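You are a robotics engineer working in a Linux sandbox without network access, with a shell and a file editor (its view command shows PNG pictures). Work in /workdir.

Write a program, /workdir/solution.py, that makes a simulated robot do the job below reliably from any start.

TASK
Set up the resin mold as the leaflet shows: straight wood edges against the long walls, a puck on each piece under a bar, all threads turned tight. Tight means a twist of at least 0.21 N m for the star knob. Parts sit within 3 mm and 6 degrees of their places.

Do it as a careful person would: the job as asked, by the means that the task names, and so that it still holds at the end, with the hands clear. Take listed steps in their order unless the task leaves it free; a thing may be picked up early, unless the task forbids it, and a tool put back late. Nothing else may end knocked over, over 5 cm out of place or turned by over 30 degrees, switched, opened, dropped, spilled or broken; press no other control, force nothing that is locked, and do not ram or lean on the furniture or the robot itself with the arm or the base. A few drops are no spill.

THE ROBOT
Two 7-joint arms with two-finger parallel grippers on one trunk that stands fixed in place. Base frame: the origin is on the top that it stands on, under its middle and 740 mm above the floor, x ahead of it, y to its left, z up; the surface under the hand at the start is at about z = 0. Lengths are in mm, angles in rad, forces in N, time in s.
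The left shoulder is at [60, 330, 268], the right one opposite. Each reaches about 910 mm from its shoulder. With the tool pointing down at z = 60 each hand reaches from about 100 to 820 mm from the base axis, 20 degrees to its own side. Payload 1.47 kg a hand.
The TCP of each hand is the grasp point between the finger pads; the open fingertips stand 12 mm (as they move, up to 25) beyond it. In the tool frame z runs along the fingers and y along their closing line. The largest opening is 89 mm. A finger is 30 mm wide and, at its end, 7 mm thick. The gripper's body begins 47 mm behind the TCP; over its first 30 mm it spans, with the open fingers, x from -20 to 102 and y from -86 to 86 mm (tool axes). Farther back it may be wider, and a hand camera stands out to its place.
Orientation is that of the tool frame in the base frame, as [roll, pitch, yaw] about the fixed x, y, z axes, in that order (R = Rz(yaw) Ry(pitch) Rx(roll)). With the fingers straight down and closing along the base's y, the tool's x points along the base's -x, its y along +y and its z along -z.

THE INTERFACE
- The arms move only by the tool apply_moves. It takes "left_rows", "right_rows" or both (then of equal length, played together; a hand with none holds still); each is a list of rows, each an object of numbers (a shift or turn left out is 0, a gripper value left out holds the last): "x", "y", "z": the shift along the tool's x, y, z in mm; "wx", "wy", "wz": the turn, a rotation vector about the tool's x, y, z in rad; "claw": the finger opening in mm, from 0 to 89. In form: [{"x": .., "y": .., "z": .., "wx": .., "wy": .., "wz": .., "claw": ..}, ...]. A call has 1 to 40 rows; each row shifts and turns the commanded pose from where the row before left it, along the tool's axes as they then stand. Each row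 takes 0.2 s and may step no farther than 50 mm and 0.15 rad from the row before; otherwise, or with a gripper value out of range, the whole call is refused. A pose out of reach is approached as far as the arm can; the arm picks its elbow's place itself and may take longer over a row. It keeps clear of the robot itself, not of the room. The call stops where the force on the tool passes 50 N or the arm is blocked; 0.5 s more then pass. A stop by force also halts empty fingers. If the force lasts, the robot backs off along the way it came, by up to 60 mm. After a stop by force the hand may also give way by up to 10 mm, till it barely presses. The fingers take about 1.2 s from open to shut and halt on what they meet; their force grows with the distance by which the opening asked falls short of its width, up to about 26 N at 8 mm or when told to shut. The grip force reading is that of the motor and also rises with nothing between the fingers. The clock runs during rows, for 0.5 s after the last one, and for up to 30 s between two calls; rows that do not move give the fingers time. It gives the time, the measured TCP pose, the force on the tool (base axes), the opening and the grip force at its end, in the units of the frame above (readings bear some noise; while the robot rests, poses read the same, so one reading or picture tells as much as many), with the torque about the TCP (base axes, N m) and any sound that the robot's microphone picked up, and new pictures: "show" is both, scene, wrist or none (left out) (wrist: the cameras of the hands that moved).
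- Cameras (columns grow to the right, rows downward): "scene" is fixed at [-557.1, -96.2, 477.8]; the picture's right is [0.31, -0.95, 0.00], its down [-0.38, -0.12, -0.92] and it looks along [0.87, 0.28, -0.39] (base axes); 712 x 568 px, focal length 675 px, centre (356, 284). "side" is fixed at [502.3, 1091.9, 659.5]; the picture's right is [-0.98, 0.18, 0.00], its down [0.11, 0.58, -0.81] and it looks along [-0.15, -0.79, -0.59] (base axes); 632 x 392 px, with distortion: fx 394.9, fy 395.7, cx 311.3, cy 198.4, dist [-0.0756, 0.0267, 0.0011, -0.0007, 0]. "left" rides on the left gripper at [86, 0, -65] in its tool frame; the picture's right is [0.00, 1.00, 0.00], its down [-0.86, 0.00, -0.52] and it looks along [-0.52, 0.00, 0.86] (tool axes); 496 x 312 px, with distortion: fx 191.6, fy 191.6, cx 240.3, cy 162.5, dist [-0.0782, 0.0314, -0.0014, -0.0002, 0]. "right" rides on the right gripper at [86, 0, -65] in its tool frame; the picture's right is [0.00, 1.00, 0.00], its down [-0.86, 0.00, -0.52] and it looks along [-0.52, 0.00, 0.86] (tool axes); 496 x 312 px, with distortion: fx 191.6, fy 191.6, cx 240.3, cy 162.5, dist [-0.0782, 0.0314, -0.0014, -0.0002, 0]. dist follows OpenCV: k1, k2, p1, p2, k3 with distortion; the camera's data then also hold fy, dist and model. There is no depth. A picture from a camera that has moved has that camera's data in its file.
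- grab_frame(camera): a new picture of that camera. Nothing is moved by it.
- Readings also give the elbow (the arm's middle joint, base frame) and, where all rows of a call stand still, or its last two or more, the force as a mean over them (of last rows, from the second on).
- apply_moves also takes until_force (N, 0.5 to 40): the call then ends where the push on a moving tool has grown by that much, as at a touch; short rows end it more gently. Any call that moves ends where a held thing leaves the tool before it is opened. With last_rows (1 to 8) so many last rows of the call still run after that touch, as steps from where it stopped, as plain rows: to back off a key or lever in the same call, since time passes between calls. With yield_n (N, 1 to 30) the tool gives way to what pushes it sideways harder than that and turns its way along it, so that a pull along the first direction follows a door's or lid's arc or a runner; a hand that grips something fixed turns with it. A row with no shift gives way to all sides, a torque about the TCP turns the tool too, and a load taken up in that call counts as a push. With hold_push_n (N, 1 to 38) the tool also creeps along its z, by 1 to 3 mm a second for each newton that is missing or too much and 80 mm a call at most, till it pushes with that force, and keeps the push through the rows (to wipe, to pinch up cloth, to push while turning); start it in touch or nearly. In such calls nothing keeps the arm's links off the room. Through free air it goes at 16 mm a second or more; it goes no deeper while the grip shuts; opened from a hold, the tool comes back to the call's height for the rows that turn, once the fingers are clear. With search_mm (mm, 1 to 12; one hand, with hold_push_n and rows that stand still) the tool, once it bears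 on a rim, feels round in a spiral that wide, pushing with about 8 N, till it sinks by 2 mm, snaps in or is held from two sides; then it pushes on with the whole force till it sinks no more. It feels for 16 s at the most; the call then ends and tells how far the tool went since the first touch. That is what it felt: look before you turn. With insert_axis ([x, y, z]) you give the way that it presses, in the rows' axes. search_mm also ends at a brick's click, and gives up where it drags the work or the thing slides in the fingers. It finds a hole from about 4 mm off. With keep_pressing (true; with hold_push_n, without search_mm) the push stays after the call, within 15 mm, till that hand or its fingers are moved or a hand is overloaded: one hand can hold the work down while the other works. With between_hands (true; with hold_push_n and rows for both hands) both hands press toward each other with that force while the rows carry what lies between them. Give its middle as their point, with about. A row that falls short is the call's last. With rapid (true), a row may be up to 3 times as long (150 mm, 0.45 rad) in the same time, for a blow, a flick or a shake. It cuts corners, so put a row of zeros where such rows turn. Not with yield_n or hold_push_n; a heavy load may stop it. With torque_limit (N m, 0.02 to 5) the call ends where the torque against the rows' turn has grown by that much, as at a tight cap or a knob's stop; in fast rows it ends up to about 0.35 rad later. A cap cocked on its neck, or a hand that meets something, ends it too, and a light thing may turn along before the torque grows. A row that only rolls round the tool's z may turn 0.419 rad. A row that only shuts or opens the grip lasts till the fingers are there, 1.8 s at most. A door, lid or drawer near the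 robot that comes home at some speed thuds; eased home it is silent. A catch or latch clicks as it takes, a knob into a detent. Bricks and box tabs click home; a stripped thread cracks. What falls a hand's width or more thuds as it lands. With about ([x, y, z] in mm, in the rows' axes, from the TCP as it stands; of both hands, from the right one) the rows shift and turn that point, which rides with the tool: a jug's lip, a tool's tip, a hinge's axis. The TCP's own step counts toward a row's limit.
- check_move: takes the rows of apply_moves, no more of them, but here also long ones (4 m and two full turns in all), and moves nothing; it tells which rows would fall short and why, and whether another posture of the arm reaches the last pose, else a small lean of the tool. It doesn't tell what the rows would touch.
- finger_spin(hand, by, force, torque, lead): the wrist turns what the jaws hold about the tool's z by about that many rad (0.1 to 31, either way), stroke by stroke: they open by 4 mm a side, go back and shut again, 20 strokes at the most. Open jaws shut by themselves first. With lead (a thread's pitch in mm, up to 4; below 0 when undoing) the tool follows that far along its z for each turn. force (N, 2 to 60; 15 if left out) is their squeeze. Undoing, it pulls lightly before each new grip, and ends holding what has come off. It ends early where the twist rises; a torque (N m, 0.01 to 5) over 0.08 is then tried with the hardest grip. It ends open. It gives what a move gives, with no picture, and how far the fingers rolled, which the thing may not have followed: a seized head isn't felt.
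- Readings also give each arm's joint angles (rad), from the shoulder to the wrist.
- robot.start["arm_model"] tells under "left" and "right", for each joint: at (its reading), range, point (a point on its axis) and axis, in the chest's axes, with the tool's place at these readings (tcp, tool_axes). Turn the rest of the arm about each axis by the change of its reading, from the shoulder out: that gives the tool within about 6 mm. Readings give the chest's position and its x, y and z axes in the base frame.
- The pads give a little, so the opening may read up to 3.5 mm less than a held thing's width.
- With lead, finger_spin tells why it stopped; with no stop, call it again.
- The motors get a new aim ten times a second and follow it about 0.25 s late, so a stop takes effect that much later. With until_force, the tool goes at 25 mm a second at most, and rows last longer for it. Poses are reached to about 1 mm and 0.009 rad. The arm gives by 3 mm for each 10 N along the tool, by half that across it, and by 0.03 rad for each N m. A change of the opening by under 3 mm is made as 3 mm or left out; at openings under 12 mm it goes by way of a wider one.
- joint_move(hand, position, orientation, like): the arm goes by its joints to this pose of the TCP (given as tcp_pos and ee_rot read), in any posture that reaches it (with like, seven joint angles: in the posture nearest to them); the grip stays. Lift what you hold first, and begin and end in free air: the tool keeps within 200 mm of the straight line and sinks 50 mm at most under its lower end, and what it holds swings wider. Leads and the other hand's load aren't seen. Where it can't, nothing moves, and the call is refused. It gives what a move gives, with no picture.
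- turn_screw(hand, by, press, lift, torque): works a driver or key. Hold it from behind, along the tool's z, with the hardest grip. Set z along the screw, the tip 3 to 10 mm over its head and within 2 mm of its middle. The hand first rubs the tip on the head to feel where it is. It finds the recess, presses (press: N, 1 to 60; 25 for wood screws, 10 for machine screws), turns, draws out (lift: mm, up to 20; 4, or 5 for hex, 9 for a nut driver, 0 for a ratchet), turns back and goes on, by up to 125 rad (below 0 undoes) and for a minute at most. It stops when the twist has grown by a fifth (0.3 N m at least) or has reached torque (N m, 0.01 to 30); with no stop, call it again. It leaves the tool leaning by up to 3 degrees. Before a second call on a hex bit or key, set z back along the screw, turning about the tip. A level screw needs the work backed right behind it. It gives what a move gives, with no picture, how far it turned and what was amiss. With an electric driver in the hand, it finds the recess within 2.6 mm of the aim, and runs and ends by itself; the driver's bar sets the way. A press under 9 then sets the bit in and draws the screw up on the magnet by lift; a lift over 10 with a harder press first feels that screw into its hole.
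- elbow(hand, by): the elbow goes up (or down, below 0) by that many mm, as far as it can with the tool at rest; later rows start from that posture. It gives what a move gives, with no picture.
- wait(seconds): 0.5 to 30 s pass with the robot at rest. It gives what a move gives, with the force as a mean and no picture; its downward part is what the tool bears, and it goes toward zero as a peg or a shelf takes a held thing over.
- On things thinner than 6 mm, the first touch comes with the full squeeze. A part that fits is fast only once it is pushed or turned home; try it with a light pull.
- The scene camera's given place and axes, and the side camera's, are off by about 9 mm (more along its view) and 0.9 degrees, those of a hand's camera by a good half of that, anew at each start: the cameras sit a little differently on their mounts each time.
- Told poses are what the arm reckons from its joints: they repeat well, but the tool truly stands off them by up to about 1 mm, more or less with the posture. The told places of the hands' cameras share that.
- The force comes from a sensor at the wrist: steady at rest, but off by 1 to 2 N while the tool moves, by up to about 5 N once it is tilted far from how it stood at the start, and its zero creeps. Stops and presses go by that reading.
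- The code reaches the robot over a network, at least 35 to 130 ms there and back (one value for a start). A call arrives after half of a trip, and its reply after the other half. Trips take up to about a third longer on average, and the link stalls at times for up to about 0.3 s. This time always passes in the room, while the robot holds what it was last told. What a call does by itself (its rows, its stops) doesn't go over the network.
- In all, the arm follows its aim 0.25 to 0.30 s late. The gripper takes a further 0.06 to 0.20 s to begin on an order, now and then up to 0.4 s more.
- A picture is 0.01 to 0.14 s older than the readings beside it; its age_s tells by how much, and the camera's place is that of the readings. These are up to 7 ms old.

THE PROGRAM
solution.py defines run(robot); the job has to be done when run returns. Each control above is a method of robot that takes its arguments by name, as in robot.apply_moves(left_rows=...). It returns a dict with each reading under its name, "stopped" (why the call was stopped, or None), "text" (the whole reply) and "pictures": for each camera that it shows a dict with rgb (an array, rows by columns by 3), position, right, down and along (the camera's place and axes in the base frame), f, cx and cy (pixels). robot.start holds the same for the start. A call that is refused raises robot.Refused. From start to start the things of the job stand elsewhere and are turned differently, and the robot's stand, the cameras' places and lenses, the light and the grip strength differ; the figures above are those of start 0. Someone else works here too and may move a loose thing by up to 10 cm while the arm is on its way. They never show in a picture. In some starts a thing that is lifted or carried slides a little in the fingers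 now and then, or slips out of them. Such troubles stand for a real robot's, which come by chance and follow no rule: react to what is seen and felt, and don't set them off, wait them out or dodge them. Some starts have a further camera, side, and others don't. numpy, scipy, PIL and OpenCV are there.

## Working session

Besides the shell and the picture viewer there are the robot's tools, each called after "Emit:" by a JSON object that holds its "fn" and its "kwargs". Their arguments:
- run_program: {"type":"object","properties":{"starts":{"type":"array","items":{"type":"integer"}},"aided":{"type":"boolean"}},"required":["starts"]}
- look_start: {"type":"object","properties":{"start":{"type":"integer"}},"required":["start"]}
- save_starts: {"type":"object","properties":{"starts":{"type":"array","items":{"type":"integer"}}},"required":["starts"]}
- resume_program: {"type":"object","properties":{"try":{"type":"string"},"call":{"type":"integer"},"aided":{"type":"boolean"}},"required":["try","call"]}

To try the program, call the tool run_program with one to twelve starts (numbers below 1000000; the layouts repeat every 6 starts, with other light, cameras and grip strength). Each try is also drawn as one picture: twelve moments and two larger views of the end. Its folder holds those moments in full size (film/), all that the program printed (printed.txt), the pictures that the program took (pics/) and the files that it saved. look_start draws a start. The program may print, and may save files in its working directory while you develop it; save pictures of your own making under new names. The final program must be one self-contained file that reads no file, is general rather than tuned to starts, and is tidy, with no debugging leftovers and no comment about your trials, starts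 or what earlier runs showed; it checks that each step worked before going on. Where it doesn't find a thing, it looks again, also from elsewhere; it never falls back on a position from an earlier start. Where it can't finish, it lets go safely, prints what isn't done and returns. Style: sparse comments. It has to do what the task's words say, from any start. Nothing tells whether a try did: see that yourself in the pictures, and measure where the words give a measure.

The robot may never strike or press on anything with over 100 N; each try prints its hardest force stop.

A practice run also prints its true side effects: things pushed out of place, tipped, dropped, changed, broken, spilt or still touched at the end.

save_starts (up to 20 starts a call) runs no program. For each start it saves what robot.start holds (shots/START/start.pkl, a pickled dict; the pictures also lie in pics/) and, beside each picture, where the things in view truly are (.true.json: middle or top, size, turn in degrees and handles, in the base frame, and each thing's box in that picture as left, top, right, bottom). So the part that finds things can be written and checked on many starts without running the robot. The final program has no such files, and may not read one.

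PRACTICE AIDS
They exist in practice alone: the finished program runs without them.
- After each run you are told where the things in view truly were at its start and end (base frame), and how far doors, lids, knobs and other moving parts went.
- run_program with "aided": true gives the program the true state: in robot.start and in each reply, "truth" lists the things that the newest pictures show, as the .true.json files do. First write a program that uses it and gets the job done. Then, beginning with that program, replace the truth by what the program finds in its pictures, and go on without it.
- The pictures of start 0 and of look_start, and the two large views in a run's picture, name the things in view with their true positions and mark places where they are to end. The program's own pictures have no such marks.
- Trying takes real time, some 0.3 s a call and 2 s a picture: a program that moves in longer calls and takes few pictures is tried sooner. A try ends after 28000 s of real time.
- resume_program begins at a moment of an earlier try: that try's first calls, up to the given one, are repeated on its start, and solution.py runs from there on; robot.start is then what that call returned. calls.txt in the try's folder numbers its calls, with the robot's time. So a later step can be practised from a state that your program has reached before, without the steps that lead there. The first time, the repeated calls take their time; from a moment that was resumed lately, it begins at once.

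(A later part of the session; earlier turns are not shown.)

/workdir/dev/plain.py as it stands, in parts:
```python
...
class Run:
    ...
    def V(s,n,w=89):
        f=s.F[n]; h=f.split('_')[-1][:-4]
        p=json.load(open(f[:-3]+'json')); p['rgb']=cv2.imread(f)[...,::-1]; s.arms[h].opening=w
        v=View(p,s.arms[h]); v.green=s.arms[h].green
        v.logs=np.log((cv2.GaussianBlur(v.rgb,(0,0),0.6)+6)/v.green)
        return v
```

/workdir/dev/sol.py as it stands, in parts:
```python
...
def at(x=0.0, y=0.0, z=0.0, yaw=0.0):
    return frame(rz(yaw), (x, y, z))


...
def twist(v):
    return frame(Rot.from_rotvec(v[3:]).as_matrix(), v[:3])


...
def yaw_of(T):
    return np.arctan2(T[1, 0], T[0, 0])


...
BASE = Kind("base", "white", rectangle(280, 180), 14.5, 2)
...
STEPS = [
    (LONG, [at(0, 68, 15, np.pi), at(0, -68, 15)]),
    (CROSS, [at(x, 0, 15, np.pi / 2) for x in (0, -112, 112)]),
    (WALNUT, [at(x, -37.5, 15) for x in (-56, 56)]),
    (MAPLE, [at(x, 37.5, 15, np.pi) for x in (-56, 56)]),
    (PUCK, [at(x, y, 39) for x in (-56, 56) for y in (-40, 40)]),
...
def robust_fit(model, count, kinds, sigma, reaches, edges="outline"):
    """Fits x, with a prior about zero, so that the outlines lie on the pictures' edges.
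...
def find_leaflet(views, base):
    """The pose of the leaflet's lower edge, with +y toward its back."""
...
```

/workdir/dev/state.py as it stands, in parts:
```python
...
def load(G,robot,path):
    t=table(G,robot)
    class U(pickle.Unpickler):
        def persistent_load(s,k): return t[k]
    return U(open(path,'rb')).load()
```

View /workdir/view/a.png

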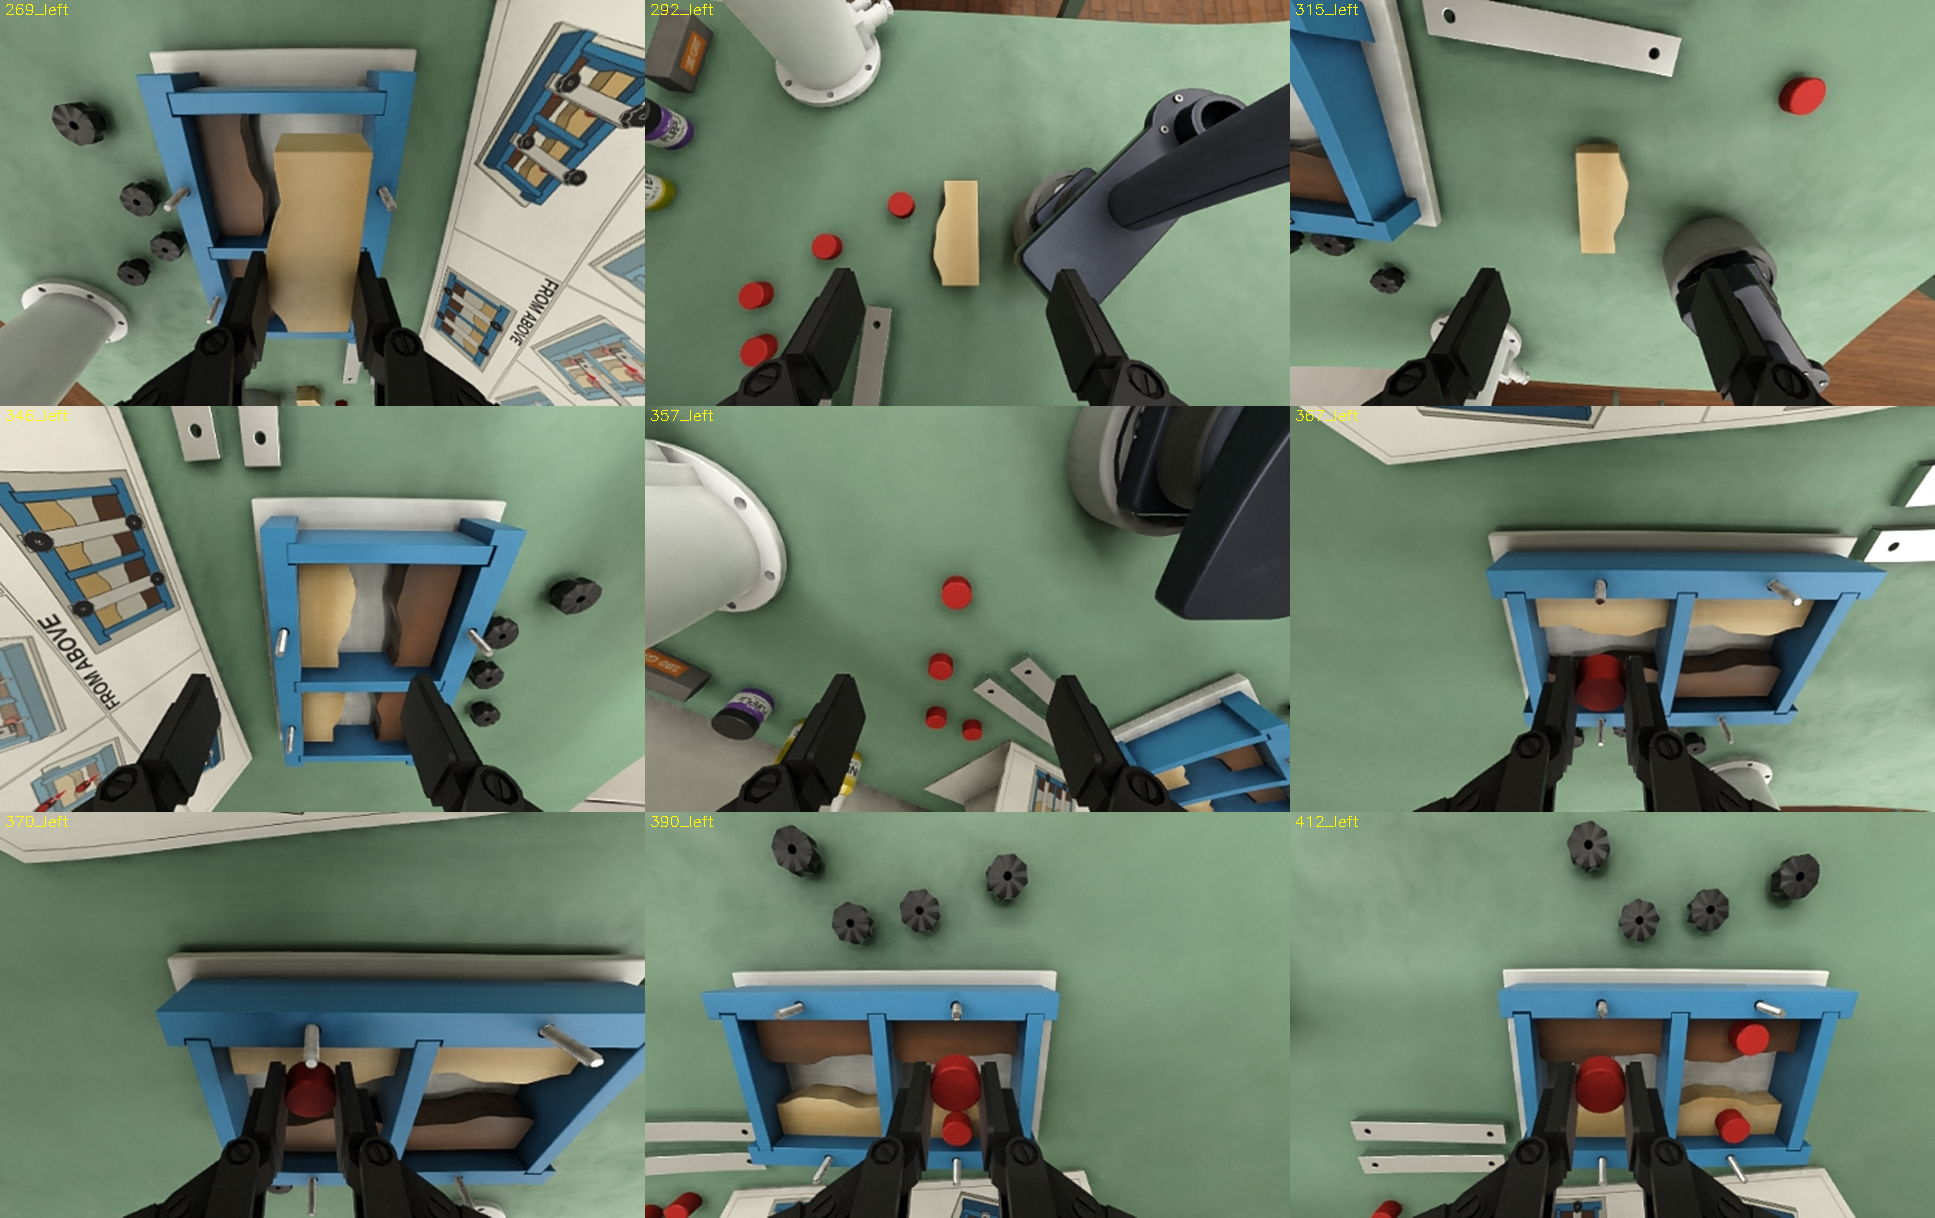

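```bash
cd /workdir && cat dev/plain.py; cat dev/data.py; cat dev/t_cal.py; sed -n 198,260p runs/037_start104/calls.txt | cut -c1-220
```

```text
"""Views from a plain run's pics/ folder, calibrated from its survey."""
import sys,json,glob,cv2,numpy as np,types
sys.path.insert(0,'/workdir/dev')
from sol import *
np.set_printoptions(precision=2,suppress=True,linewidth=200)
class Run:
    def __init__(s,name,upto=52):
        s.d=glob.glob(f'/workdir/runs/{name}*')[0]+'/pics/'
        s.arms={h:types.SimpleNamespace(name=h,mount=np.zeros(6),opening=89,green=np.array([115.,140,112])) for h in('left','right')}
        s.F={int(f.split('/')[-1].split('_')[0]):f for f in glob.glob(s.d+'*_left.png')+glob.glob(s.d+'*_right.png')}
        S=[s.V(n) for n in sorted(s.F) if 0<n<=upto]; A=list(s.arms.values())
        found=detect(S,BASE,((-100,-900),(1000,900)),lambda P:P[...,2]<0)
        s.base=calibrate(S,calibrate(S,found[0][1],A),A); s.S=S
        for a in A: centre_on_fingers(S,a)
    def V(s,n,w=89):
        f=s.F[n]; h=f.split('_')[-1][:-4]
        p=json.load(open(f[:-3]+'json')); p['rgb']=cv2.imread(f)[...,::-1]; s.arms[h].opening=w
        v=View(p,s.arms[h]); v.green=s.arms[h].green
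        v.logs=np.log((cv2.GaussianBlur(v.rgb,(0,0),0.6)+6)/v.green)
        return v
from fake import *
class A:
    def __init__(s,n): s.name=n; s.mount=np.zeros(6); s.green=np.array([115.,140,112]); s.opening=89
def load(run):
    arms={h:A(h) for h in ('left','right')}; V=[]
    for h,p,w,t,tr in pickle.load(open(f'/workdir/runs/{run}/pics.pkl','rb')):
        if isinstance(tr,dict): arms[h].mount=tr['mount'][h].copy(); arms[h].green=tr['green'][h]
        arms[h].opening=w; V.append(View(p,arms[h])); V[-1].ctx=tr; V[-1].t=t; V[-1].green=arms[h].green
    return V,list(arms.values())
RUNS=['010_start%d'%s for s in (12,33,9,10,32,49)]
def lay(run): return true_parts(truth(int(run.split('start')[1])%6))
np.set_printoptions(precision=3,suppress=True,linewidth=170)
def drawmap(W,V=None,extra=(),k=.5,lo=(-300,-800),hi=(1150,850)):
    c=grid(lo,hi,1/k); P=lifted(c,1.); im=np.zeros(c.shape[:2]+(3,),np.uint8)
    im[W.lookup(W.inset,P,-1)>0]=(60,60,60); im[W.lookup(np.float32(W.bare),P,0)>.5]=(90,150,90)
    if W.clutter is not None:
        h=W.lookup(np.float32((W.clutter<0).sum(2)),P,0); m=h>.3; im[m]=np.c_[np.minimum(255,120+h[m]*8),h[m]*9,h[m]*0]
        im[abs(W.leaflet_distance(P))<2]=(255,255,255); im[abs(c@W.wall[:2]-W.wall[2])<2]=(255,0,255)
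    im[abs(W.stand_distance(P))<2]=(200,200,255)
    im=np.ascontiguousarray(im)
    for parts,col in ((extra,(255,255,0)),(W.parts+[Part(BASE,W.base)],(0,255,255))):
        for p in parts: cv2.polylines(im,[np.int32((apply(p.pose,lifted(p.kind.outline,0))[:,:2]-lo)[:,::-1]*k)],True,col)
    return im.transpose(1,0,2)[::-1]
KINDS={k.name:k for k,_ in STEPS}
def overlay(v,items,reach=3,k=2.5,edges="outline"):
    im=cv2.resize(np.uint8(v.rgb*(0.6+0.4*v.clear[...,None])),None,fx=k,fy=k,interpolation=cv2.INTER_CUBIC)
    for kind,T in items:
        for z in (kind.foot,kind.height):
            for u in v.project(apply(T,lifted(kind.points,z))): cv2.circle(im,np.int32((u+.5)*k-.5+.5).tolist(),0,(255,255,0),1)
        P,u,n=edge_matches(v,kind,T,reach,edges)
        for x in u: cv2.circle(im,np.int32((x+.5)*k-.5+.5).tolist(),1,(255,0,0),-1)
    return im
from data import *
import sys
np.set_printoptions(precision=1,suppress=True,linewidth=200)
def free_mold(v,base,walls,edges='all'):
    def model(y):
        T=base@twist(y[:6])
        return [(v,v.pose,p) for p in (T,*[T@s@at(dx,dy,0,t) for (k,s),(dx,dy,t) in zip(walls,y[6:].reshape(-1,3))])]
    sigma=[4,4,4,.02,.02,.02]+[.4,.4,.005]*len(walls)
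    x,sp,c=robust_fit(model,len(sigma),[BASE]+[k for k,_ in walls],sigma,(8,4,3,2,2),edges)
    return base@twist(x[:6]),x[:6],sp[:6],c
if __name__=='__main__':
  V,arms=load(sys.argv[1]); K=np.array([1,1,1,1e3,1e3,1e3])
  base0=next(v.ctx['base'] for v in V if v.ctx and len(v.ctx['parts'])==19)
  for i,v in enumerate(V):
    c=v.ctx
    if not c or v.hand!=sys.argv[2] or not v.sees(base0[None,:3,3])[0] and norm(v.tool[:2,3]-base0[:2,3])>120: continue
    if c['base'] is None or len(c['parts'])<19: base,walls=base0,[]
    else: base,walls=c['base'],[(KINDS[k],s) for k,p,s in c['parts'] if s is not None and KINDS[k] in(LONG,CROSS)]
    v.mount=V[-1].ctx['mount'][v.hand]
    T,x,sp,n=free_mold(v,base,walls,'all' if walls else 'top')
    tilt=v.tool[:3,:3].T@base[:3,:3]@np.r_[x[3:5],0]
    print(i,c['stack'][-2:],'tool',apply(inv(base),v.tool[:3,3]).round(),'head %.0f tilt %.2f'%(np.degrees(yaw_of(inv(base)@v.tool)),np.arccos(-v.tool[2,2])),'res',x*K,'sp',(sp*K)[2:5],n,'tilt in tool',tilt*1e3)
198 418.8 s joint_move
199 419.6 s apply_moves
200 419.8 s check_move
201 423.3 s apply_moves
202 424.1 s apply_moves
203 426.3 s apply_moves
204 431.7 s apply_moves
205 433.0 s apply_moves
206 435.0 s apply_moves
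207 435.9 s apply_moves
208 438.6 s joint_move
209 440.7 s joint_move
210 443.0 s joint_move
211 445.1 s apply_moves
212 445.9 s apply_moves
213 447.1 s apply_moves
214 450.5 s apply_moves
215 452.0 s apply_moves
216 457.8 s apply_moves
217 459.5 s apply_moves
218 461.6 s apply_moves
219 462.4 s apply_moves
220 466.4 s joint_move
221 467.8 s apply_moves
222 468.7 s apply_moves
223 470.4 s apply_moves
224 470.5 s check_move
225 472.0 s apply_moves
226 472.8 s apply_moves
227 475.5 s apply_moves
228 477.2 s apply_moves
229 479.0 s apply_moves
230 482.4 s joint_move
231 483.3 s apply_moves
232 483.5 s check_move
233 486.6 s apply_moves
234 487.4 s apply_moves
235 489.5 s apply_moves
236 494.6 s apply_moves
237 496.1 s apply_moves
238 497.9 s apply_moves
239 498.8 s apply_moves
240 499.9 s joint_move
241 501.6 s apply_moves
242 502.5 s apply_moves
243 503.7 s apply_moves
244 507.2 s apply_moves
245 508.6 s apply_moves
246 514.5 s apply_moves
247 515.7 s apply_moves
248 517.9 s apply_moves
249 518.8 s apply_moves
250 524.1 s joint_move
251 528.4 s joint_move
252 529.9 s apply_moves
253 530.7 s apply_moves
254 532.4 s apply_moves
255 532.5 s check_move
256 534.0 s apply_moves
257 534.8 s apply_moves
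258 537.3 s apply_moves
259 538.7 s apply_moves
260 540.6 s apply_moves
```

```bash
cd /workdir && python - <<'E'
import cv2,numpy as np
d='runs/037_start104/pics/'
ims=[]
for n,(x,y) in (('217_right',(190,60)),('234_right',(310,0)),('237_right',(300,0)),('346_left',(270,100)),('367_left',(290,170)),('370_left',(290,195))):
    im=cv2.imread(d+n+'.png')[y:y+115,x:x+130].astype(float)
    im=255*(im/255)**0.55
    ims.append(cv2.resize(im.astype(np.uint8),None,fx=4.5,fy=4.5,interpolation=cv2.INTER_CUBIC))
cv2.imwrite('view/a.png',np.vstack([np.hstack(ims[:3]),np.hstack(ims[3:])]))
E
```

```text
(no output)
```

View /workdir/view/a.png

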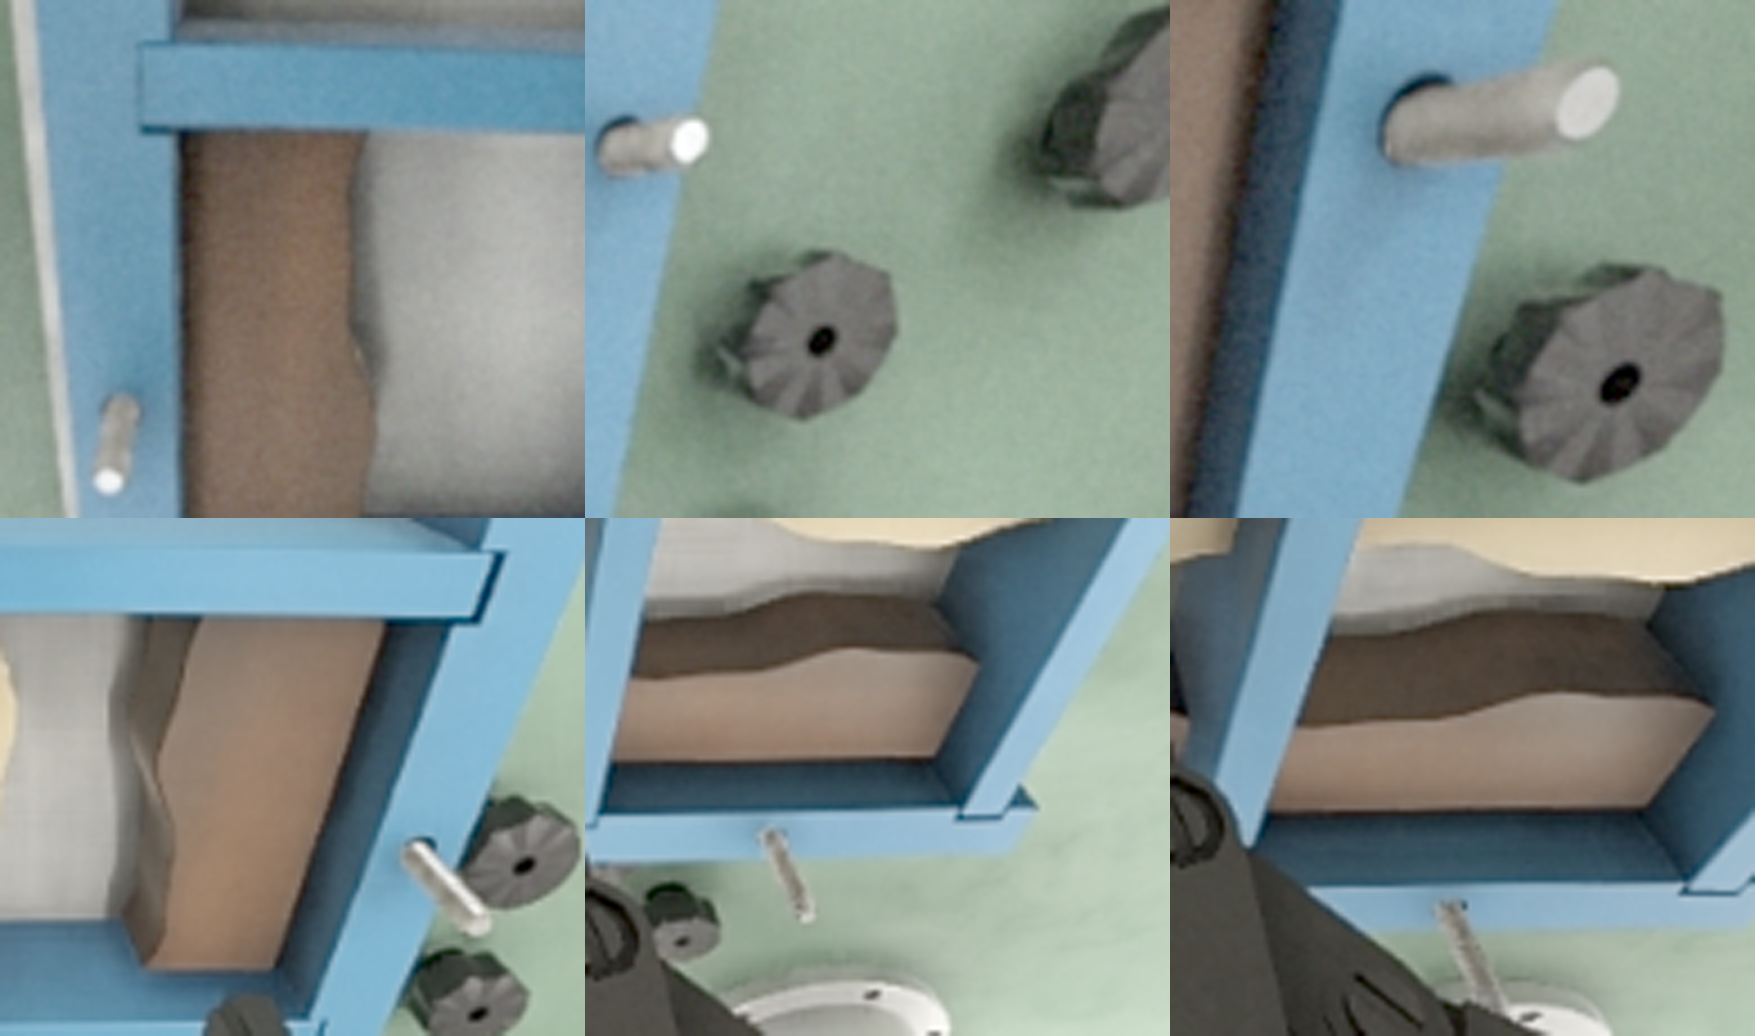

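```bash
cd /workdir/dev && cat > t_gap.py <<'E'
from plain import *
R=Run(sys.argv[1],upto=int(sys.argv[2]))
base=R.base
L=find_leaflet(R.S,base)
if base[:2,1]@L[:2,1]<0: base=base@at(yaw=np.pi)
print(base[:3,3],np.degrees(yaw_of(base)))
walls=[(k,s) for k,S in STEPS[:2] for s in S]
woods=[(k,s) for k,S in STEPS[2:4] for s in S]
for a in sys.argv[3:]:
    n,w=(a.split(':')+['89'])[:2]
    v=R.V(int(n),float(w))
    items=walls+woods
    def model(y):
        T=base@twist(y[:6])
        return [(v,v.pose,p) for p in (T,*[T@at(dx,dy)@s@at(yaw=t) for (k,s),(dx,dy,t) in zip(items,y[6:].reshape(-1,3))])]
    sigma=[4,4,2,.01,.01,.02]+[.4,.4,.005]*len(walls)+[1.5,2,.02]*4
    x,sp,c=robust_fit(model,len(sigma),[BASE]+[k for k,_ in items],sigma,(8,4,3,2,2),'top')
    y=x[6:].reshape(-1,3)*[1,1,57]; s=sp[6:].reshape(-1,3)
    print(n,'base',x[:6]*[1,1,1,1e3,1e3,1e3],c,'L',y[0,1].round(1),y[1,1].round(1),'W',y[5],y[6],'M',y[7],y[8],s[5:,1])
E
python t_gap.py 037_start104 50 346 354:62 367:25 370:25 377:30 390:25 412:25
```

```text
[370.77 216.29   0.  ] -137.46624040243123
346 base [ 0.04 -0.15  0.92  1.23 -1.22  3.42] 606 L -0.2 -0.1 W [0.17 0.91 0.12] [ 0.38  2.59 -0.31] M [0.64 0.23 0.22] [0.53 0.07 0.07] [1.42 0.5  0.44 0.31]
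354 base [ 0.24 -0.14  0.72  4.17 -1.53  4.28] 569 L -0.1 -0.1 W [0. 0. 0.] [ 0.19  2.52 -0.29] M [0.19 0.17 0.29] [0.58 0.28 0.02] [2.   0.48 0.45 0.32]
367 base [-0.91 -0.66  0.89 -0.4  -4.32  5.24] 533 L -0.0 -0.0 W [0. 0. 0.] [1.14 2.49 0.02] M [ 0.63 -0.36  0.04] [ 0.81 -0.17 -0.27] [2.   0.74 0.5  0.58]
370 base [-1.13 -0.76  0.91  0.71 -4.47  6.12] 390 L -0.0 -0.1 W [ 0.    1.33 -0.06] [ 1.31  2.29 -0.04] M [ 0.59 -0.38 -0.12] [ 0.91 -0.3  -0.38] [0.82 0.79 0.67 0.55]
377 base [-1.05 -0.41  0.78 -1.16 -4.25  4.74] 537 L -0.0 -0.1 W [-0.    1.55  0.01] [ 1.15  2.64 -0.2 ] M [ 0.62 -0.54 -0.07] [ 0.8  -0.26 -0.02] [0.76 0.72 0.52 0.57]
390 base [-0.68 -0.03  0.18 -1.92  1.7   3.35] 444 L -0.1 -0.1 W [ 0.93  1.05 -0.13] [ 0.85  2.67 -0.19] M [-0.   -0.38 -0.04] [ 0.55 -0.27 -0.23] [0.71 0.55 0.98 0.75]
412 base [-0.27  0.12 -0.01 -0.43  6.8   3.92] 447 L 0.0 -0.2 W [0.78 1.63 0.11] [ 1.28  2.46 -0.28] M [ 0.33 -0.62  0.18] [-0.    0.08  0.02] [0.54 0.7  0.92 0.67]
```

```bash
cd /workdir/dev && python t_gap.py 037_start104 50 205:45 209 217:66 234:40 237:40 243:45 248 256:66 269:40 272:40 277:45 280 288:66 | cut -c1-150; cat ../runs/037_start104/pics/217_right.json | head -c 1200
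```

```text
[370.77 216.29   0.  ] -137.46624040243123
205 base [ 0.61 -0.97 -0.08 -0.36 -3.8   0.24] 313 L 0.1 -0.1 W [0. 0. 0.] [-0.47 -0.    0.02] M [0. 0. 0.] [0. 0. 0.] [2. 2. 2. 2.]
209 base [ 0.39 -0.9   0.06 -0.61 -0.72  1.79] 354 L 0.0 -0.1 W [0. 0. 0.] [ 0.39  0.49 -0.24] M [0. 0. 0.] [0. 0. 0.] [2.   0.69 2.   2.  ]
217 base [ 0.19 -0.72  0.15 -2.4  -1.27  1.72] 421 L 0.0 0.1 W [0. 0. 0.] [ 0.62 -0.66 -0.3 ] M [0. 0. 0.] [0. 0. 0.] [2.   0.31 2.   2.  ]
234 base [ 0.78  0.07 -0.12 -5.79 -7.02  2.28] 243 L -0.0 0.0 W [ 0.   -2.57  0.06] [ 1.28  2.69 -0.52] M [0. 0. 0.] [0. 0. 0.] [1.21 0.67 2.   2.  ]
237 base [ 0.68  0.18  0.03 -3.04 -6.38  1.34] 226 L -0.0 -0.0 W [0. 0. 0.] [ 1.27  1.49 -0.27] M [0. 0. 0.] [0. 0. 0.] [2.   0.56 2.   2.  ]
243 base [ 0.91  0.3   0.05 -4.48 -5.94  1.86] 283 L -0.1 -0.0 W [-0.72 -0.    0.03] [ 1.12  2.4  -0.53] M [0. 0. 0.] [0. 0. 0.] [2.   0.61 2.   2.  ]
248 base [-0.71  0.4   0.63  0.85 -3.62  2.83] 547 L -0.1 0.1 W [-0.13 -0.    0.  ] [ 0.31 -1.13 -0.08] M [0. 0. 0.] [0. 0. 0.] [2.   0.39 2.   2.  ]
256 base [-1.04  0.18  0.94  2.45 -2.37  2.25] 585 L -0.2 -0.1 W [ 0.02 -0.29 -0.2 ] [-0.12 -1.25 -0.03] M [0. 0. 0.] [0. 0. 0.] [0.32 0.41 2.   2.  ]
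269 base [-0.59  0.04  0.67  1.22 -2.96  2.37] 409 L -0.2 -0.1 W [ 0.73  4.09 -0.1 ] [0. 0. 0.] M [ 0.01  3.85 -0.23] [0. 0. 0.] [0.47 2.   0.5  2.  ]
272 base [-0.92  0.28  0.49  1.13 -2.74  4.23] 310 L -0.1 -0.1 W [0.11 3.56 0.15] [0. 0. 0.] M [0. 0. 0.] [0. 0. 0.] [0.46 2.   2.   2.  ]
277 base [-0.87  0.    0.73  0.96 -2.79  5.97] 424 L -0.0 -0.2 W [ 0.9   1.65 -0.21] [0.03 0.11 0.02] M [-0.28 -0.   -0.  ] [0. 0. 0.] [0.48 1.2  2.  
280 base [-1.1   0.03  0.55 -1.15 -2.5   5.54] 531 L -0.1 -0.2 W [ 1.02  1.64 -0.17] [0.59 0.15 0.07] M [-0.31  0.   -0.01] [0. 0. 0.] [0.47 1.12 2.  
288 base [-1.01 -0.36  0.72 -2.37 -1.95  4.72] 582 L -0.1 -0.1 W [ 0.63  1.71 -0.1 ] [-0.14 -0.    0.02] M [ 0.84 -0.2   0.11] [0. 0. 0.] [0.48 2.   0
{"position": [352.8, 264.5, 198.4], "right": [0.6732, -0.7395, -0.0001], "down": [-0.6326, -0.576, 0.5178], "along": [-0.3829, -0.3486, -0.8555], "f": 191.6, "cx": 240.3, "cy": 162.5, "fy": 191.6, "dist": [-0.0782, 0.0314, -0.0014, -0.0002, 0], "model": "radial", "age_s": 0.023}
```

```bash
cd /workdir && ls runs | tr '\n' ' '; grep -h -A3 "^pinch" runs/038_*/log.txt | grep -E "pinch|left at" | head -40
```

```text
002_start1 003_start0 004_start0 005_start0 006_start0 009_start0 009_start3 010_start10 010_start12 010_start32 010_start33 010_start49 010_start9 011_start3 012_start3 013_start3 014_start3 015_start3 016_start3 017_start3 018_start3 019_start3 020_start3 021_start54 021_start55 021_start56 021_start57 021_start58 021_start59 022_start0 023_start60 023_start61 024_start60 025_start60 026_start61 027_start60 028_start62 028_start63 028_start64 028_start65 028_start66 028_start67 028_start68 028_start69 028_start70 028_start71 028_start72 028_start73 029_start0 029_start1 029_start2 029_start3 029_start4 029_start5 030_start74 030_start75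 030_start76 030_start77 030_start78 030_start79 031_start75 032_start80 032_start81 032_start82 032_start83 032_start84 032_start85 033_start68 033_start72 033_start73 033_start85 034_start86 034_start87 034_start88 034_start89 034_start90 034_start91 035_start92 035_start93 035_start94 035_start95 035_start96 035_start97 036_start100 036_start101 036_start102 036_start95 036_start98 036_start99 037_start102 037_start103 037_start104 037_start105 037_start106 037_start98 038_start105 038_start106 038_start98 
```

```bash
cd /workdir && grep -h -A4 "pinch" runs/038_*/log.txt | grep -E "pinch|left at" | cut -c1-150 | head -40; echo; grep -h "pinch" runs/0[23]*/log.txt | awk '{printf "%.1f ", $NF}'; echo; sed -e 's/^A={}/A={};G2=[]/' -e "s/^    print(t\[0\].*/    print(t[0],'W',*['%.1f'%(o[k][1]-o['L',(0,-68)][1]) for k in sorted(o) if k[0]=='W'],'M',*['%.1f'%(o['L',(0,68)][1]-o[k][1]) for k in sorted(o) if k[0]=='M'])/" tools/chk2.py > tools/chk3.py; python tools/chk3.py < dev/ends.txt
```

```text
c276 p88 pinch -0.20
c279 p89 left at [0.9 -0.4 0.0|0 0 14] 55 [1 0.94]
c307 p96 pinch 0.20
c310 p97 left at [0.4 0.0 0.0|0 0 21] 44 [1 0.95]
c338 p104 pinch 0.20
c341 p105 left at [-0.9 0.5 0.0|0 0 3] 98 [1 1]
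c370 p112 pinch 0.20
c373 p113 left at [-0.4 0.1 0.0|0 0 -4] 77 [1 1]
c182 p56 pinch 0.20
c185 p57 left at [0.2 -1.0 0.0|0 0 -3] 85 [1 0.97]
c265 p71 pinch 0.20
c268 p72 left at [0.0 -0.8 0.0|0 0 -6] 75 [1 0.97]
c296 p79 pinch 0.20
c299 p80 left at [-0.0 -0.1 0.0|0 0 7] 97 [1 0.99]
c428 p114 pinch 0.20
c431 p115 left at [-0.8 0.0 0.0|0 0 -3] 91 [1 1]
c185 p58 pinch -0.10
c188 p59 left at [1.6 -0.4 0.0|0 0 5] 90 [1 0.99]
c195 p60 pinch 0.20
c198 p61 left at [1.8 -0.5 0.0|0 0 -1] 89 [1 0.99]
c286 p80 pinch -0.10
c289 p81 left at [4.2 0.1 0.0|0 0 -5] 40 [1 0.98]
c318 p88 pinch 0.20
c321 p89 left at [-0.7 -0.4 0.0|0 0 10] 93 [1 1]
c370 p101 pinch -0.10
c373 p102 left at [-0.2 -0.7 0.0|0 0 -3] 85 [1 0.99]

-1.4 2.0 3.5 0.4 0.0 0.9 0.0 -0.1 -0.2 0.3 -0.1 0.5 0.3 0.6 0.6 3.2 2.0 -0.5 0.4 1.5 0.6 3.5 0.4 1.7 2.2 3.9 1.2 0.3 0.3 2.4 -0.6 -0.8 -0.5 -1.4 2.4 1.2 -0.3 2.8 4.1 0.2 0.6 -0.6 4.6 0.6 0.1 1.5 3.1 -1.3 -1.3 1.0 2.6 0.4 -0.1 -0.9 0.8 -0.8 2.7 0.6 0.8 5.6 4.3 2.7 0.0 -0.5 -0.6 1.9 -0.3 0.6 0.2 3.0 -1.1 -1.9 -0.2 -0.3 0.7 3.2 0.7 3.1 4.2 0.2 0.2 0.2 0.3 2.4 0.1 0.8 0.4 0.5 0.5 2.8 0.0 -0.4 1.3 -1.3 -0.3 -0.3 0.2 0.2 0.2 -0.3 0.2 0.2 0.3 -0.2 0.3 0.3 0.2 -0.2 0.2 -0.2 -0.2 0.2 0.2 0.2 0.2 0.2 0.2 0.2 -0.1 0.2 -0.1 0.2 -0.1 
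85 W 0.2 -0.3 M 0.3 1.0
68 W 0.5 0.2 M 0.1 -0.3
72 W 1.0 0.6 M 0.0 0.4
73 W -0.3 -0.4 M 0.9 0.4
86 W 1.0 0.2 M -0.5 0.2
87 W -0.6 -0.2 M 0.5 0.2
88 W 0.5 0.7 M 0.8 -0.2
89 W 0.7 -0.1 M 0.0 0.0
90 W 1.2 0.4 M 1.2 0.6
91 W -0.6 0.5 M 0.4 1.5
92 W 0.5 2.2 M 0.8 0.5
93 W 1.3 0.7 M 0.2 -0.6
94 W -0.1 2.0 M 0.7 -0.1
96 W -0.2 0.8 M -0.2 -0.0
97 W 1.1 0.3 M 0.9 1.1
95 W -0.2 0.7 M 0.8 0.6
98 W 0.3 0.3 M -0.4 -0.5
99 W 0.8 -0.2 M -0.1 -0.5
100 W 0.7 -0.2 M 0.5 0.7
101 W 0.8 0.5 M -0.2 0.1
102 W 0.2 1.2 M -0.0 0.4
98 W 0.9 -0.3 M 0.4 0.2
103 W 1.3 0.8 M 0.7 -0.2
104 W 2.4 2.5 M -0.4 0.2
105 W 0.8 -0.3 M 0.6 0.9
106 W -0.2 0.8 M 0.8 -0.2
('B', (-56, 0)) [0.1 0.3] [0.4 0.5]
('B', (56, 0)) [-0.1  0.1] [0.4 0.5]
('C', (-112, 0)) [-0.2 -0.1] [0.3 0.4]
('C', (0, 0)) [0.  0.2] [0.4 0.4]
('C', (112, 0)) [0.4 0. ] [0.3 0.5]
('L', (0, -68)) [-0.  -0.5] [0.5 0.4]
('L', (0, 68)) [ 0.2 -0.1] [0.4 0.4]
('M', (-56, 37.5)) [ 0.7 -0.5] [0.6 0.4]
('M', (56, 37.5)) [ 1.1 -0.4] [0.5 0.4]
('P', (-56, -40)) [-0.1 -0.2] [0.5 0.8]
('P', (-56, 40)) [0.  0.2] [0.6 0.7]
('P', (56, -40)) [-0.3 -0.7] [0.8 0.7]
('P', (56, 40)) [0.2 0.5] [0.6 0.8]
('W', (-56, -37.5)) [0.2 0. ] [0.6 0.6]
('W', (56, -37.5)) [0.8 0. ] [0.5 0.7]
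```

```bash
cd /workdir && ls shots/2 shots/2/pics | head -20; python - <<'E'
import json,glob
f=glob.glob('/workdir/shots/2/**/*.true.json',recursive=True)[0]
d=json.load(open(f)); print(json.dumps(d)[:1500])
E
head -5 runs/037_start104/calls.txt; cat dev/x_run.py; cat dev/x_wood.py; cat tools/build.py
```

```text
shots/2:
pics
start.pkl

shots/2/pics:
000_left.json
000_left.png
000_left.true.json
000_right.json
000_right.png
000_right.true.json
000_scene.json
000_scene.png
000_scene.true.json
000_side.json
000_side.png
000_side.true.json
{"time_s": 0.0, "things": [{"name": "mold base", "centre": [371.0, 217.0, 40.0], "size": [280.0, 180.0, 79.0], "yaw": -137.0, "tilt": 0, "foot_top_z": [0.0, 79.0], "box": [219, 165, 331, 246]}, {"name": "long wall", "centre": [525.0, 508.0, 20.0], "size": [256.0, 20.0, 40.0], "yaw": -150.0, "tilt": 0, "foot_top_z": [0.0, 40.0], "box": [174, 254, 279, 336]}, {"name": "long wall", "centre": [598.0, 484.0, 20.0], "size": [256.0, 20.0, 40.0], "yaw": -134.0, "tilt": 0, "foot_top_z": [0.0, 40.0], "box": [147, 246, 238, 341]}, {"name": "cross wall", "centre": [554.0, 381.0, 20.0], "size": [12.0, 124.0, 40.0], "yaw": -46.0, "tilt": 0, "foot_top_z": [0.0, 40.0], "box": [192, 231, 234, 275]}, {"name": "cross wall", "centre": [629.0, 331.0, 20.0], "size": [12.0, 124.0, 40.0], "yaw": -54.0, "tilt": 0, "foot_top_z": [0.0, 40.0], "box": [158, 224, 205, 264]}, {"name": "cross wall", "centre": [706.0, 505.0, 20.0], "size": [12.0, 124.0, 40.0], "yaw": -49.0, "tilt": 0, "foot_top_z": [0.0, 40.0], "box": [117, 280, 173, 333]}, {"name": "walnut piece", "centre": [137.0, 189.0, 12.0], "size": [98.0, 41.0, 24.0], "yaw": -133.0, "tilt": 0, "foot_top_z": [0.0, 24.0], "box": [343, 172, 368, 199]}, {"name": "red puck", "centre": [297.0, -109.0, 8.0], "size":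 [25.0, 25.0, 16.0], "yaw": -169.0, "tilt": 0, "foot_top_z": [0.0, 16.0], "box": [279, 138, 286, 145]}, {"name": "walnut piece", "centre": [33.0, 186.0, 12.0], "size": [98.0, 41.0, 24.0], "yaw": -120.0, "tilt": 0, "foot_top_z": [0.0, 24.0], "box": 
1 2.1 s apply_moves
2 3.2 s apply_moves
3 4.1 s apply_moves
4 10.6 s joint_move
5 11.5 s apply_moves
_run,_Job=run,Job
def run(robot):
    import sys; sys.path.insert(0,'/workdir/dev')
    from rec import Rec
    import state
    resumed=robot.start['time_s']>0
    robot=Rec(robot); G=globals()
    def say(*a):
        robot.say(*a)
        if a[0]=='@': state.dump(robot.job,G,f'state{robot.n}.pkl')
        if a[0]=='@' and not robot.w.get('told'):
            robot.w['told']=1; robot.say([(p.kind.name,*p.pose[:2,3].round().tolist()) for p in robot.job.world.parts],*[a.mount for a in robot.job.arms])
    def make(r):
        G['Job']=_Job
        if resumed:
            job=state.load(G,r,open('/workdir/dev/resume.txt').read().strip()); _Job.survey=lambda s:None; job.grasps={k:grasps(k) for k in GRIPS}; job.ways_in={}
            for a in job.arms: a.read(r.start)
        else: job=_Job(r)
        r.job=job; return job
    G['log']=say; G['Job']=make
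    try: _run(robot)
    finally: robot.save(); print('calls',robot.n,'time',round(robot.t))
_adv,_lower=Job.advance,Job.lower
def advance(self,kind,slots):
    if kind is PUCK: raise KeyboardInterrupt
    return _adv(self,kind,slots)
def lower(self,arm,T):
    v=View(arm.rows([{}], show="wrist")["pictures"][arm.name], arm)
    T0=raised(T,v.tool[2,3]-T[2,3])
    log('before lowering: told',between(T0,v.tool),'aim',between(T0,arm.aim),'bias',arm.bias)
    left=_lower(self,arm,T)
    log('after lowering',between(raised(T,arm.pose[2,3]-T[2,3]),arm.pose))
    return left
Job.advance,Job.lower=advance,lower
_run0=run
def run(robot):
    try: _run0(robot)
    except KeyboardInterrupt: pass
import glob,re,sys
# build.py [extra files appended]; writes solution.py (without extras: plain, log calls stripped) and dev/sol.py
src=''.join(open(f).read() for f in sorted(glob.glob('/workdir/src/m*.py')))
open('/workdir/dev/sol.py','w').write(src)
if len(sys.argv)==1:
    src=re.sub(r'(?m)^ *log\(.*\n','',src.replace('def log(*a):\n    pass\n\n\n',''))
compile(src,'solution.py','exec')
open('/workdir/solution.py','w').write(src+''.join('\n\n'+open(f).read() for f in sys.argv[1:]))
print(src.count('\n'),'lines')
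```

```bash
cd /workdir && awk 'NR>=150 && NR<=260 {printf "%s:%s(%.1f) ", $1, substr($4,1,1), $2-p} {p=$2}' runs/037_start104/calls.txt; echo; grep -n "^c3[0-4]" runs/038_start105/log.txt | cut -c1-200 | head -30; sed -n 1,60p dev/rec.py
```

```text
150:a(0.9) 151:j(4.5) 152:j(2.7) 153:j(3.5) 154:a(0.8) 155:a(1.7) 156:c(0.2) 157:a(1.4) 158:a(0.9) 159:a(2.9) 160:a(1.7) 161:a(1.9) 162:j(1.3) 163:j(1.7) 164:a(1.7) 165:c(0.2) 166:a(3.3) 167:a(0.9) 168:a(2.1) 169:a(5.3) 170:a(1.2) 171:a(2.1) 172:a(0.8) 173:j(3.4) 174:j(1.3) 175:a(1.9) 176:a(0.8) 177:a(1.1) 178:a(3.5) 179:a(1.4) 180:a(5.9) 181:a(1.2) 182:a(2.1) 183:a(0.9) 184:j(4.2) 185:j(2.4) 186:j(1.9) 187:j(1.8) 188:a(1.7) 189:a(0.8) 190:a(1.7) 191:c(0.1) 192:a(1.5) 193:a(0.8) 194:a(2.7) 195:a(1.7) 196:a(2.0) 197:j(2.2) 198:j(2.6) 199:a(0.8) 200:c(0.2) 201:a(3.5) 202:a(0.8) 203:a(2.2) 204:a(5.4) 205:a(1.3) 206:a(2.0) 207:a(0.9) 208:j(2.7) 209:j(2.1) 210:j(2.3) 211:a(2.1) 212:a(0.8) 213:a(1.2) 214:a(3.4) 215:a(1.5) 216:a(5.8) 217:a(1.7) 218:a(2.1) 219:a(0.8) 220:j(4.0) 221:a(1.4) 222:a(0.9) 223:a(1.7) 224:c(0.1) 225:a(1.5) 226:a(0.8) 227:a(2.7) 228:a(1.7) 229:a(1.8) 230:j(3.4) 231:a(0.9) 232:c(0.2) 233:a(3.1) 234:a(0.8) 235:a(2.1) 236:a(5.1) 237:a(1.5) 238:a(1.8) 239:a(0.9) 240:j(1.1) 241:a(1.7) 242:a(0.9) 243:a(1.2) 244:a(3.5) 245:a(1.4) 246:a(5.9) 247:a(1.2) 248:a(2.2) 249:a(0.9) 250:j(5.3) 251:j(4.3) 252:a(1.5) 253:a(0.8) 254:a(1.7) 255:c(0.1) 256:a(1.5) 257:a(0.8) 258:a(2.5) 259:a(1.4) 260:a(1.9) 
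215:c300 p95 base [0.0 0.2 0.4|0 -0 1] 261 [0.4 0.38]
216:c300 p95 free z [-1.0 0.7 1.4|-0 -79 3]
217:c300 p95 left at [0.2 18.7 0.0|0 0 -5] 74 [1 0.95]
218:c300 p95 @
219:c303 p96 base [0.3 0.3 0.5|0 0 0] 337 [0.39 0.3]
220:c307 p96 pinch 0.20
221:c310 p97 base [-0.2 0.1 0.3|-0 0 3] 389 [0.39 0.26]
222:c310 p97 free z [-0.8 -0.6 1.2|-0 -71 6]
223:c310 p97 left at [0.4 0.0 0.0|0 0 21] 44 [1 0.95]
224:c310 p97 @
225:c310 p97 maple piece right [563 -374] -> [498 -178] slot 0.50 1.60 2.70 [-0.19 0.39 0.12 2.15 -0.08 0.6 0.78] [0.09 0.31 0.22 2.23 -0.11 0.61 -2.03]
226:c322 p100 held [-0.0 0.4 -0.1|-0 -0 2] 83 [-0.2 0.2 -0.5|0 1 7] 83
227:c322 p100 base [-3.7 -1.7 -0.4|0 -0 -3] 228 [0.33 0.31]
228:c322 p100 off [-3.5 1.7 0.0|-2 -4 -1]
229:c325 p101 held [0.1 -0.0 -0.1|0 0 1] 65 [-0.5 -0.2 -0.8|1 9 1] 67
230:c325 p101 base [-1.0 0.3 -0.5|0 -0 -1] 187 [0.33 0.3]
231:c325 p101 off [-0.8 -0.1 0.0|4 2 -5]
232:c327 p102 before lowering: told [1.0 0.5 -0.0|3 1 -5] aim [0.4 0.4 0.4|4 2 -4] bias [0.12 -0.55 0.48]
233:c328 p102 left -0.00
234:c328 p102 after lowering [-0.2 1.1 0.0|1 2 -7]
235:c331 p103 base [0.4 -0.3 -0.2|-0 -0 0] 255 [0.33 0.31]
236:c331 p103 free z [-0.4 -0.8 0.2|-0 -14 5]
237:c331 p103 left at [-4.2 17.1 0.0|0 0 5] 91 [1 0.97]
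238:c331 p103 @
239:c334 p104 base [-0.8 0.8 0.3|-0 -0 -1] 258 [0.32 0.32]
240:c338 p104 pinch 0.20
241:c341 p105 base [-0.1 0.2 0.4|-0 -0 -2] 235 [0.33 0.34]
242:c341 p105 free z [-0.5 0.4 1.2|-0 -20 3]
243:c341 p105 left at [-0.9 0.5 0.0|0 0 3] 98 [1 1]
244:c341 p105 @
import pickle, time, traceback
class Rec:
    """Dev wrapper: logs calls, keeps pictures."""
    def __init__(s, robot):
        s._r=robot; s.Refused=robot.Refused; s.start=dict(robot.start); s.log=[]; s.pics=[]; s.w={}; s.n=0
        if 'arm_model' not in s.start: s.start['arm_model']=pickle.load(open('/workdir/shots/0/start.pkl','rb'))['arm_model']
        s.t=s.start['time_s']; s.note(s.start); s.f=open('trace.txt','w')
    job=None; g=None
    def say(s,*a):
        import numpy as np
        def f(x):
            if isinstance(x,np.ndarray):
                if x.shape==(6,): return '['+' '.join(f'{v:.1f}' for v in x[:3])+'|'+' '.join(f'{v*1e3:.0f}' for v in x[3:])+']'
                return '['+' '.join(f'{v:.4g}' for v in x.round(2).ravel())+']'
            return f'{x:.2f}' if isinstance(x,float) else str(x)
        s.g=s.g or open('log.txt','w')
        print(f'c{s.n} p{len(s.pics)-1}',*map(f,a),file=s.g,flush=True)
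    def ctx(s):
        j=s.job
        if j is None: return None
        return dict(mount={a.name:a.mount.copy() for a in j.arms},green={a.name:a.green.copy() for a in j.arms},held={a.name:a.held and (a.held.kind.name,a.in_hand.copy()) for a in j.arms},
                    base=j.world.base,parts=[(p.kind.name,p.pose.copy(),p.slot) for p in j.world.parts],call=s.n+1,stack=[f.name for f in traceback.extract_stack()[-10:-4]])
    def note(s,r):
        s.t=r.get('time_s',s.t)
        for h in ('left','right'):
            if h+'_gripper_width' in r: s.w[h]=r[h+'_gripper_width']
            if h in (r.get('pictures') or {}): s.pics.append((h,r['pictures'][h],s.w.get(h,89),s.t,s.ctx()))
        if r.get('truth'): s.truth=r['truth']
    def __getattr__(s,name):
        def call(**k):
            t=time.time()
            try: r=getattr(s._r,name)(**k)
            except s.Refused as e:
                s.n+=1; print(s.n,'REFUSED',name,{a:b for a,b in k.items() if 'rows' not in a},e,file=s.f,flush=True); raise
            s.note(r); s.n+=1; s.last=r
            h=k.get('hand') or k.get('camera') or ('left' if 'left_rows' in k else 'right' if 'right_rows' in k else '')
            opt={a:(len(b) if 'rows' in a and isinstance(b,list) else b) for a,b in k.items() if a not in('hand','position','orientation','like','camera')}
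            line=f"{s.n} t={s.t:.1f} {name} {h} {opt} real={time.time()-t:.1f}"
            if h and h+'_tcp_pos' in r: line+=f" p={r[h+'_tcp_pos']} F={r[h+'_wrist_force']} T={r[h+'_torque']} w={r[h+'_gripper_width']} g={r[h+'_finger_force']} q={[round(v,2) for v in r[h+'_joint angles']]}"
            if 'like' in k: line+=f" like={[round(v,2) for v in k['like']]}"
            if r.get('stopped'): line+=f" STOP {r['stopped']}"
            if 'leant' in r.get('text','') or 'short' in r.get('text','') or name in('finger_spin',) or 'search_mm' in k or 'sound' in r.get('text','') or 'heard' in r.get('text',''): line+=' TEXT '+' | '.join(l for l in r['text'].splitlines() if not l.startswith(('left_','right_','chest','time_s')))
            print(line,file=s.f,flush=True)
            return r
        return call
    def save(s): pickle.dump(s.pics,open('pics.pkl','wb'))
```

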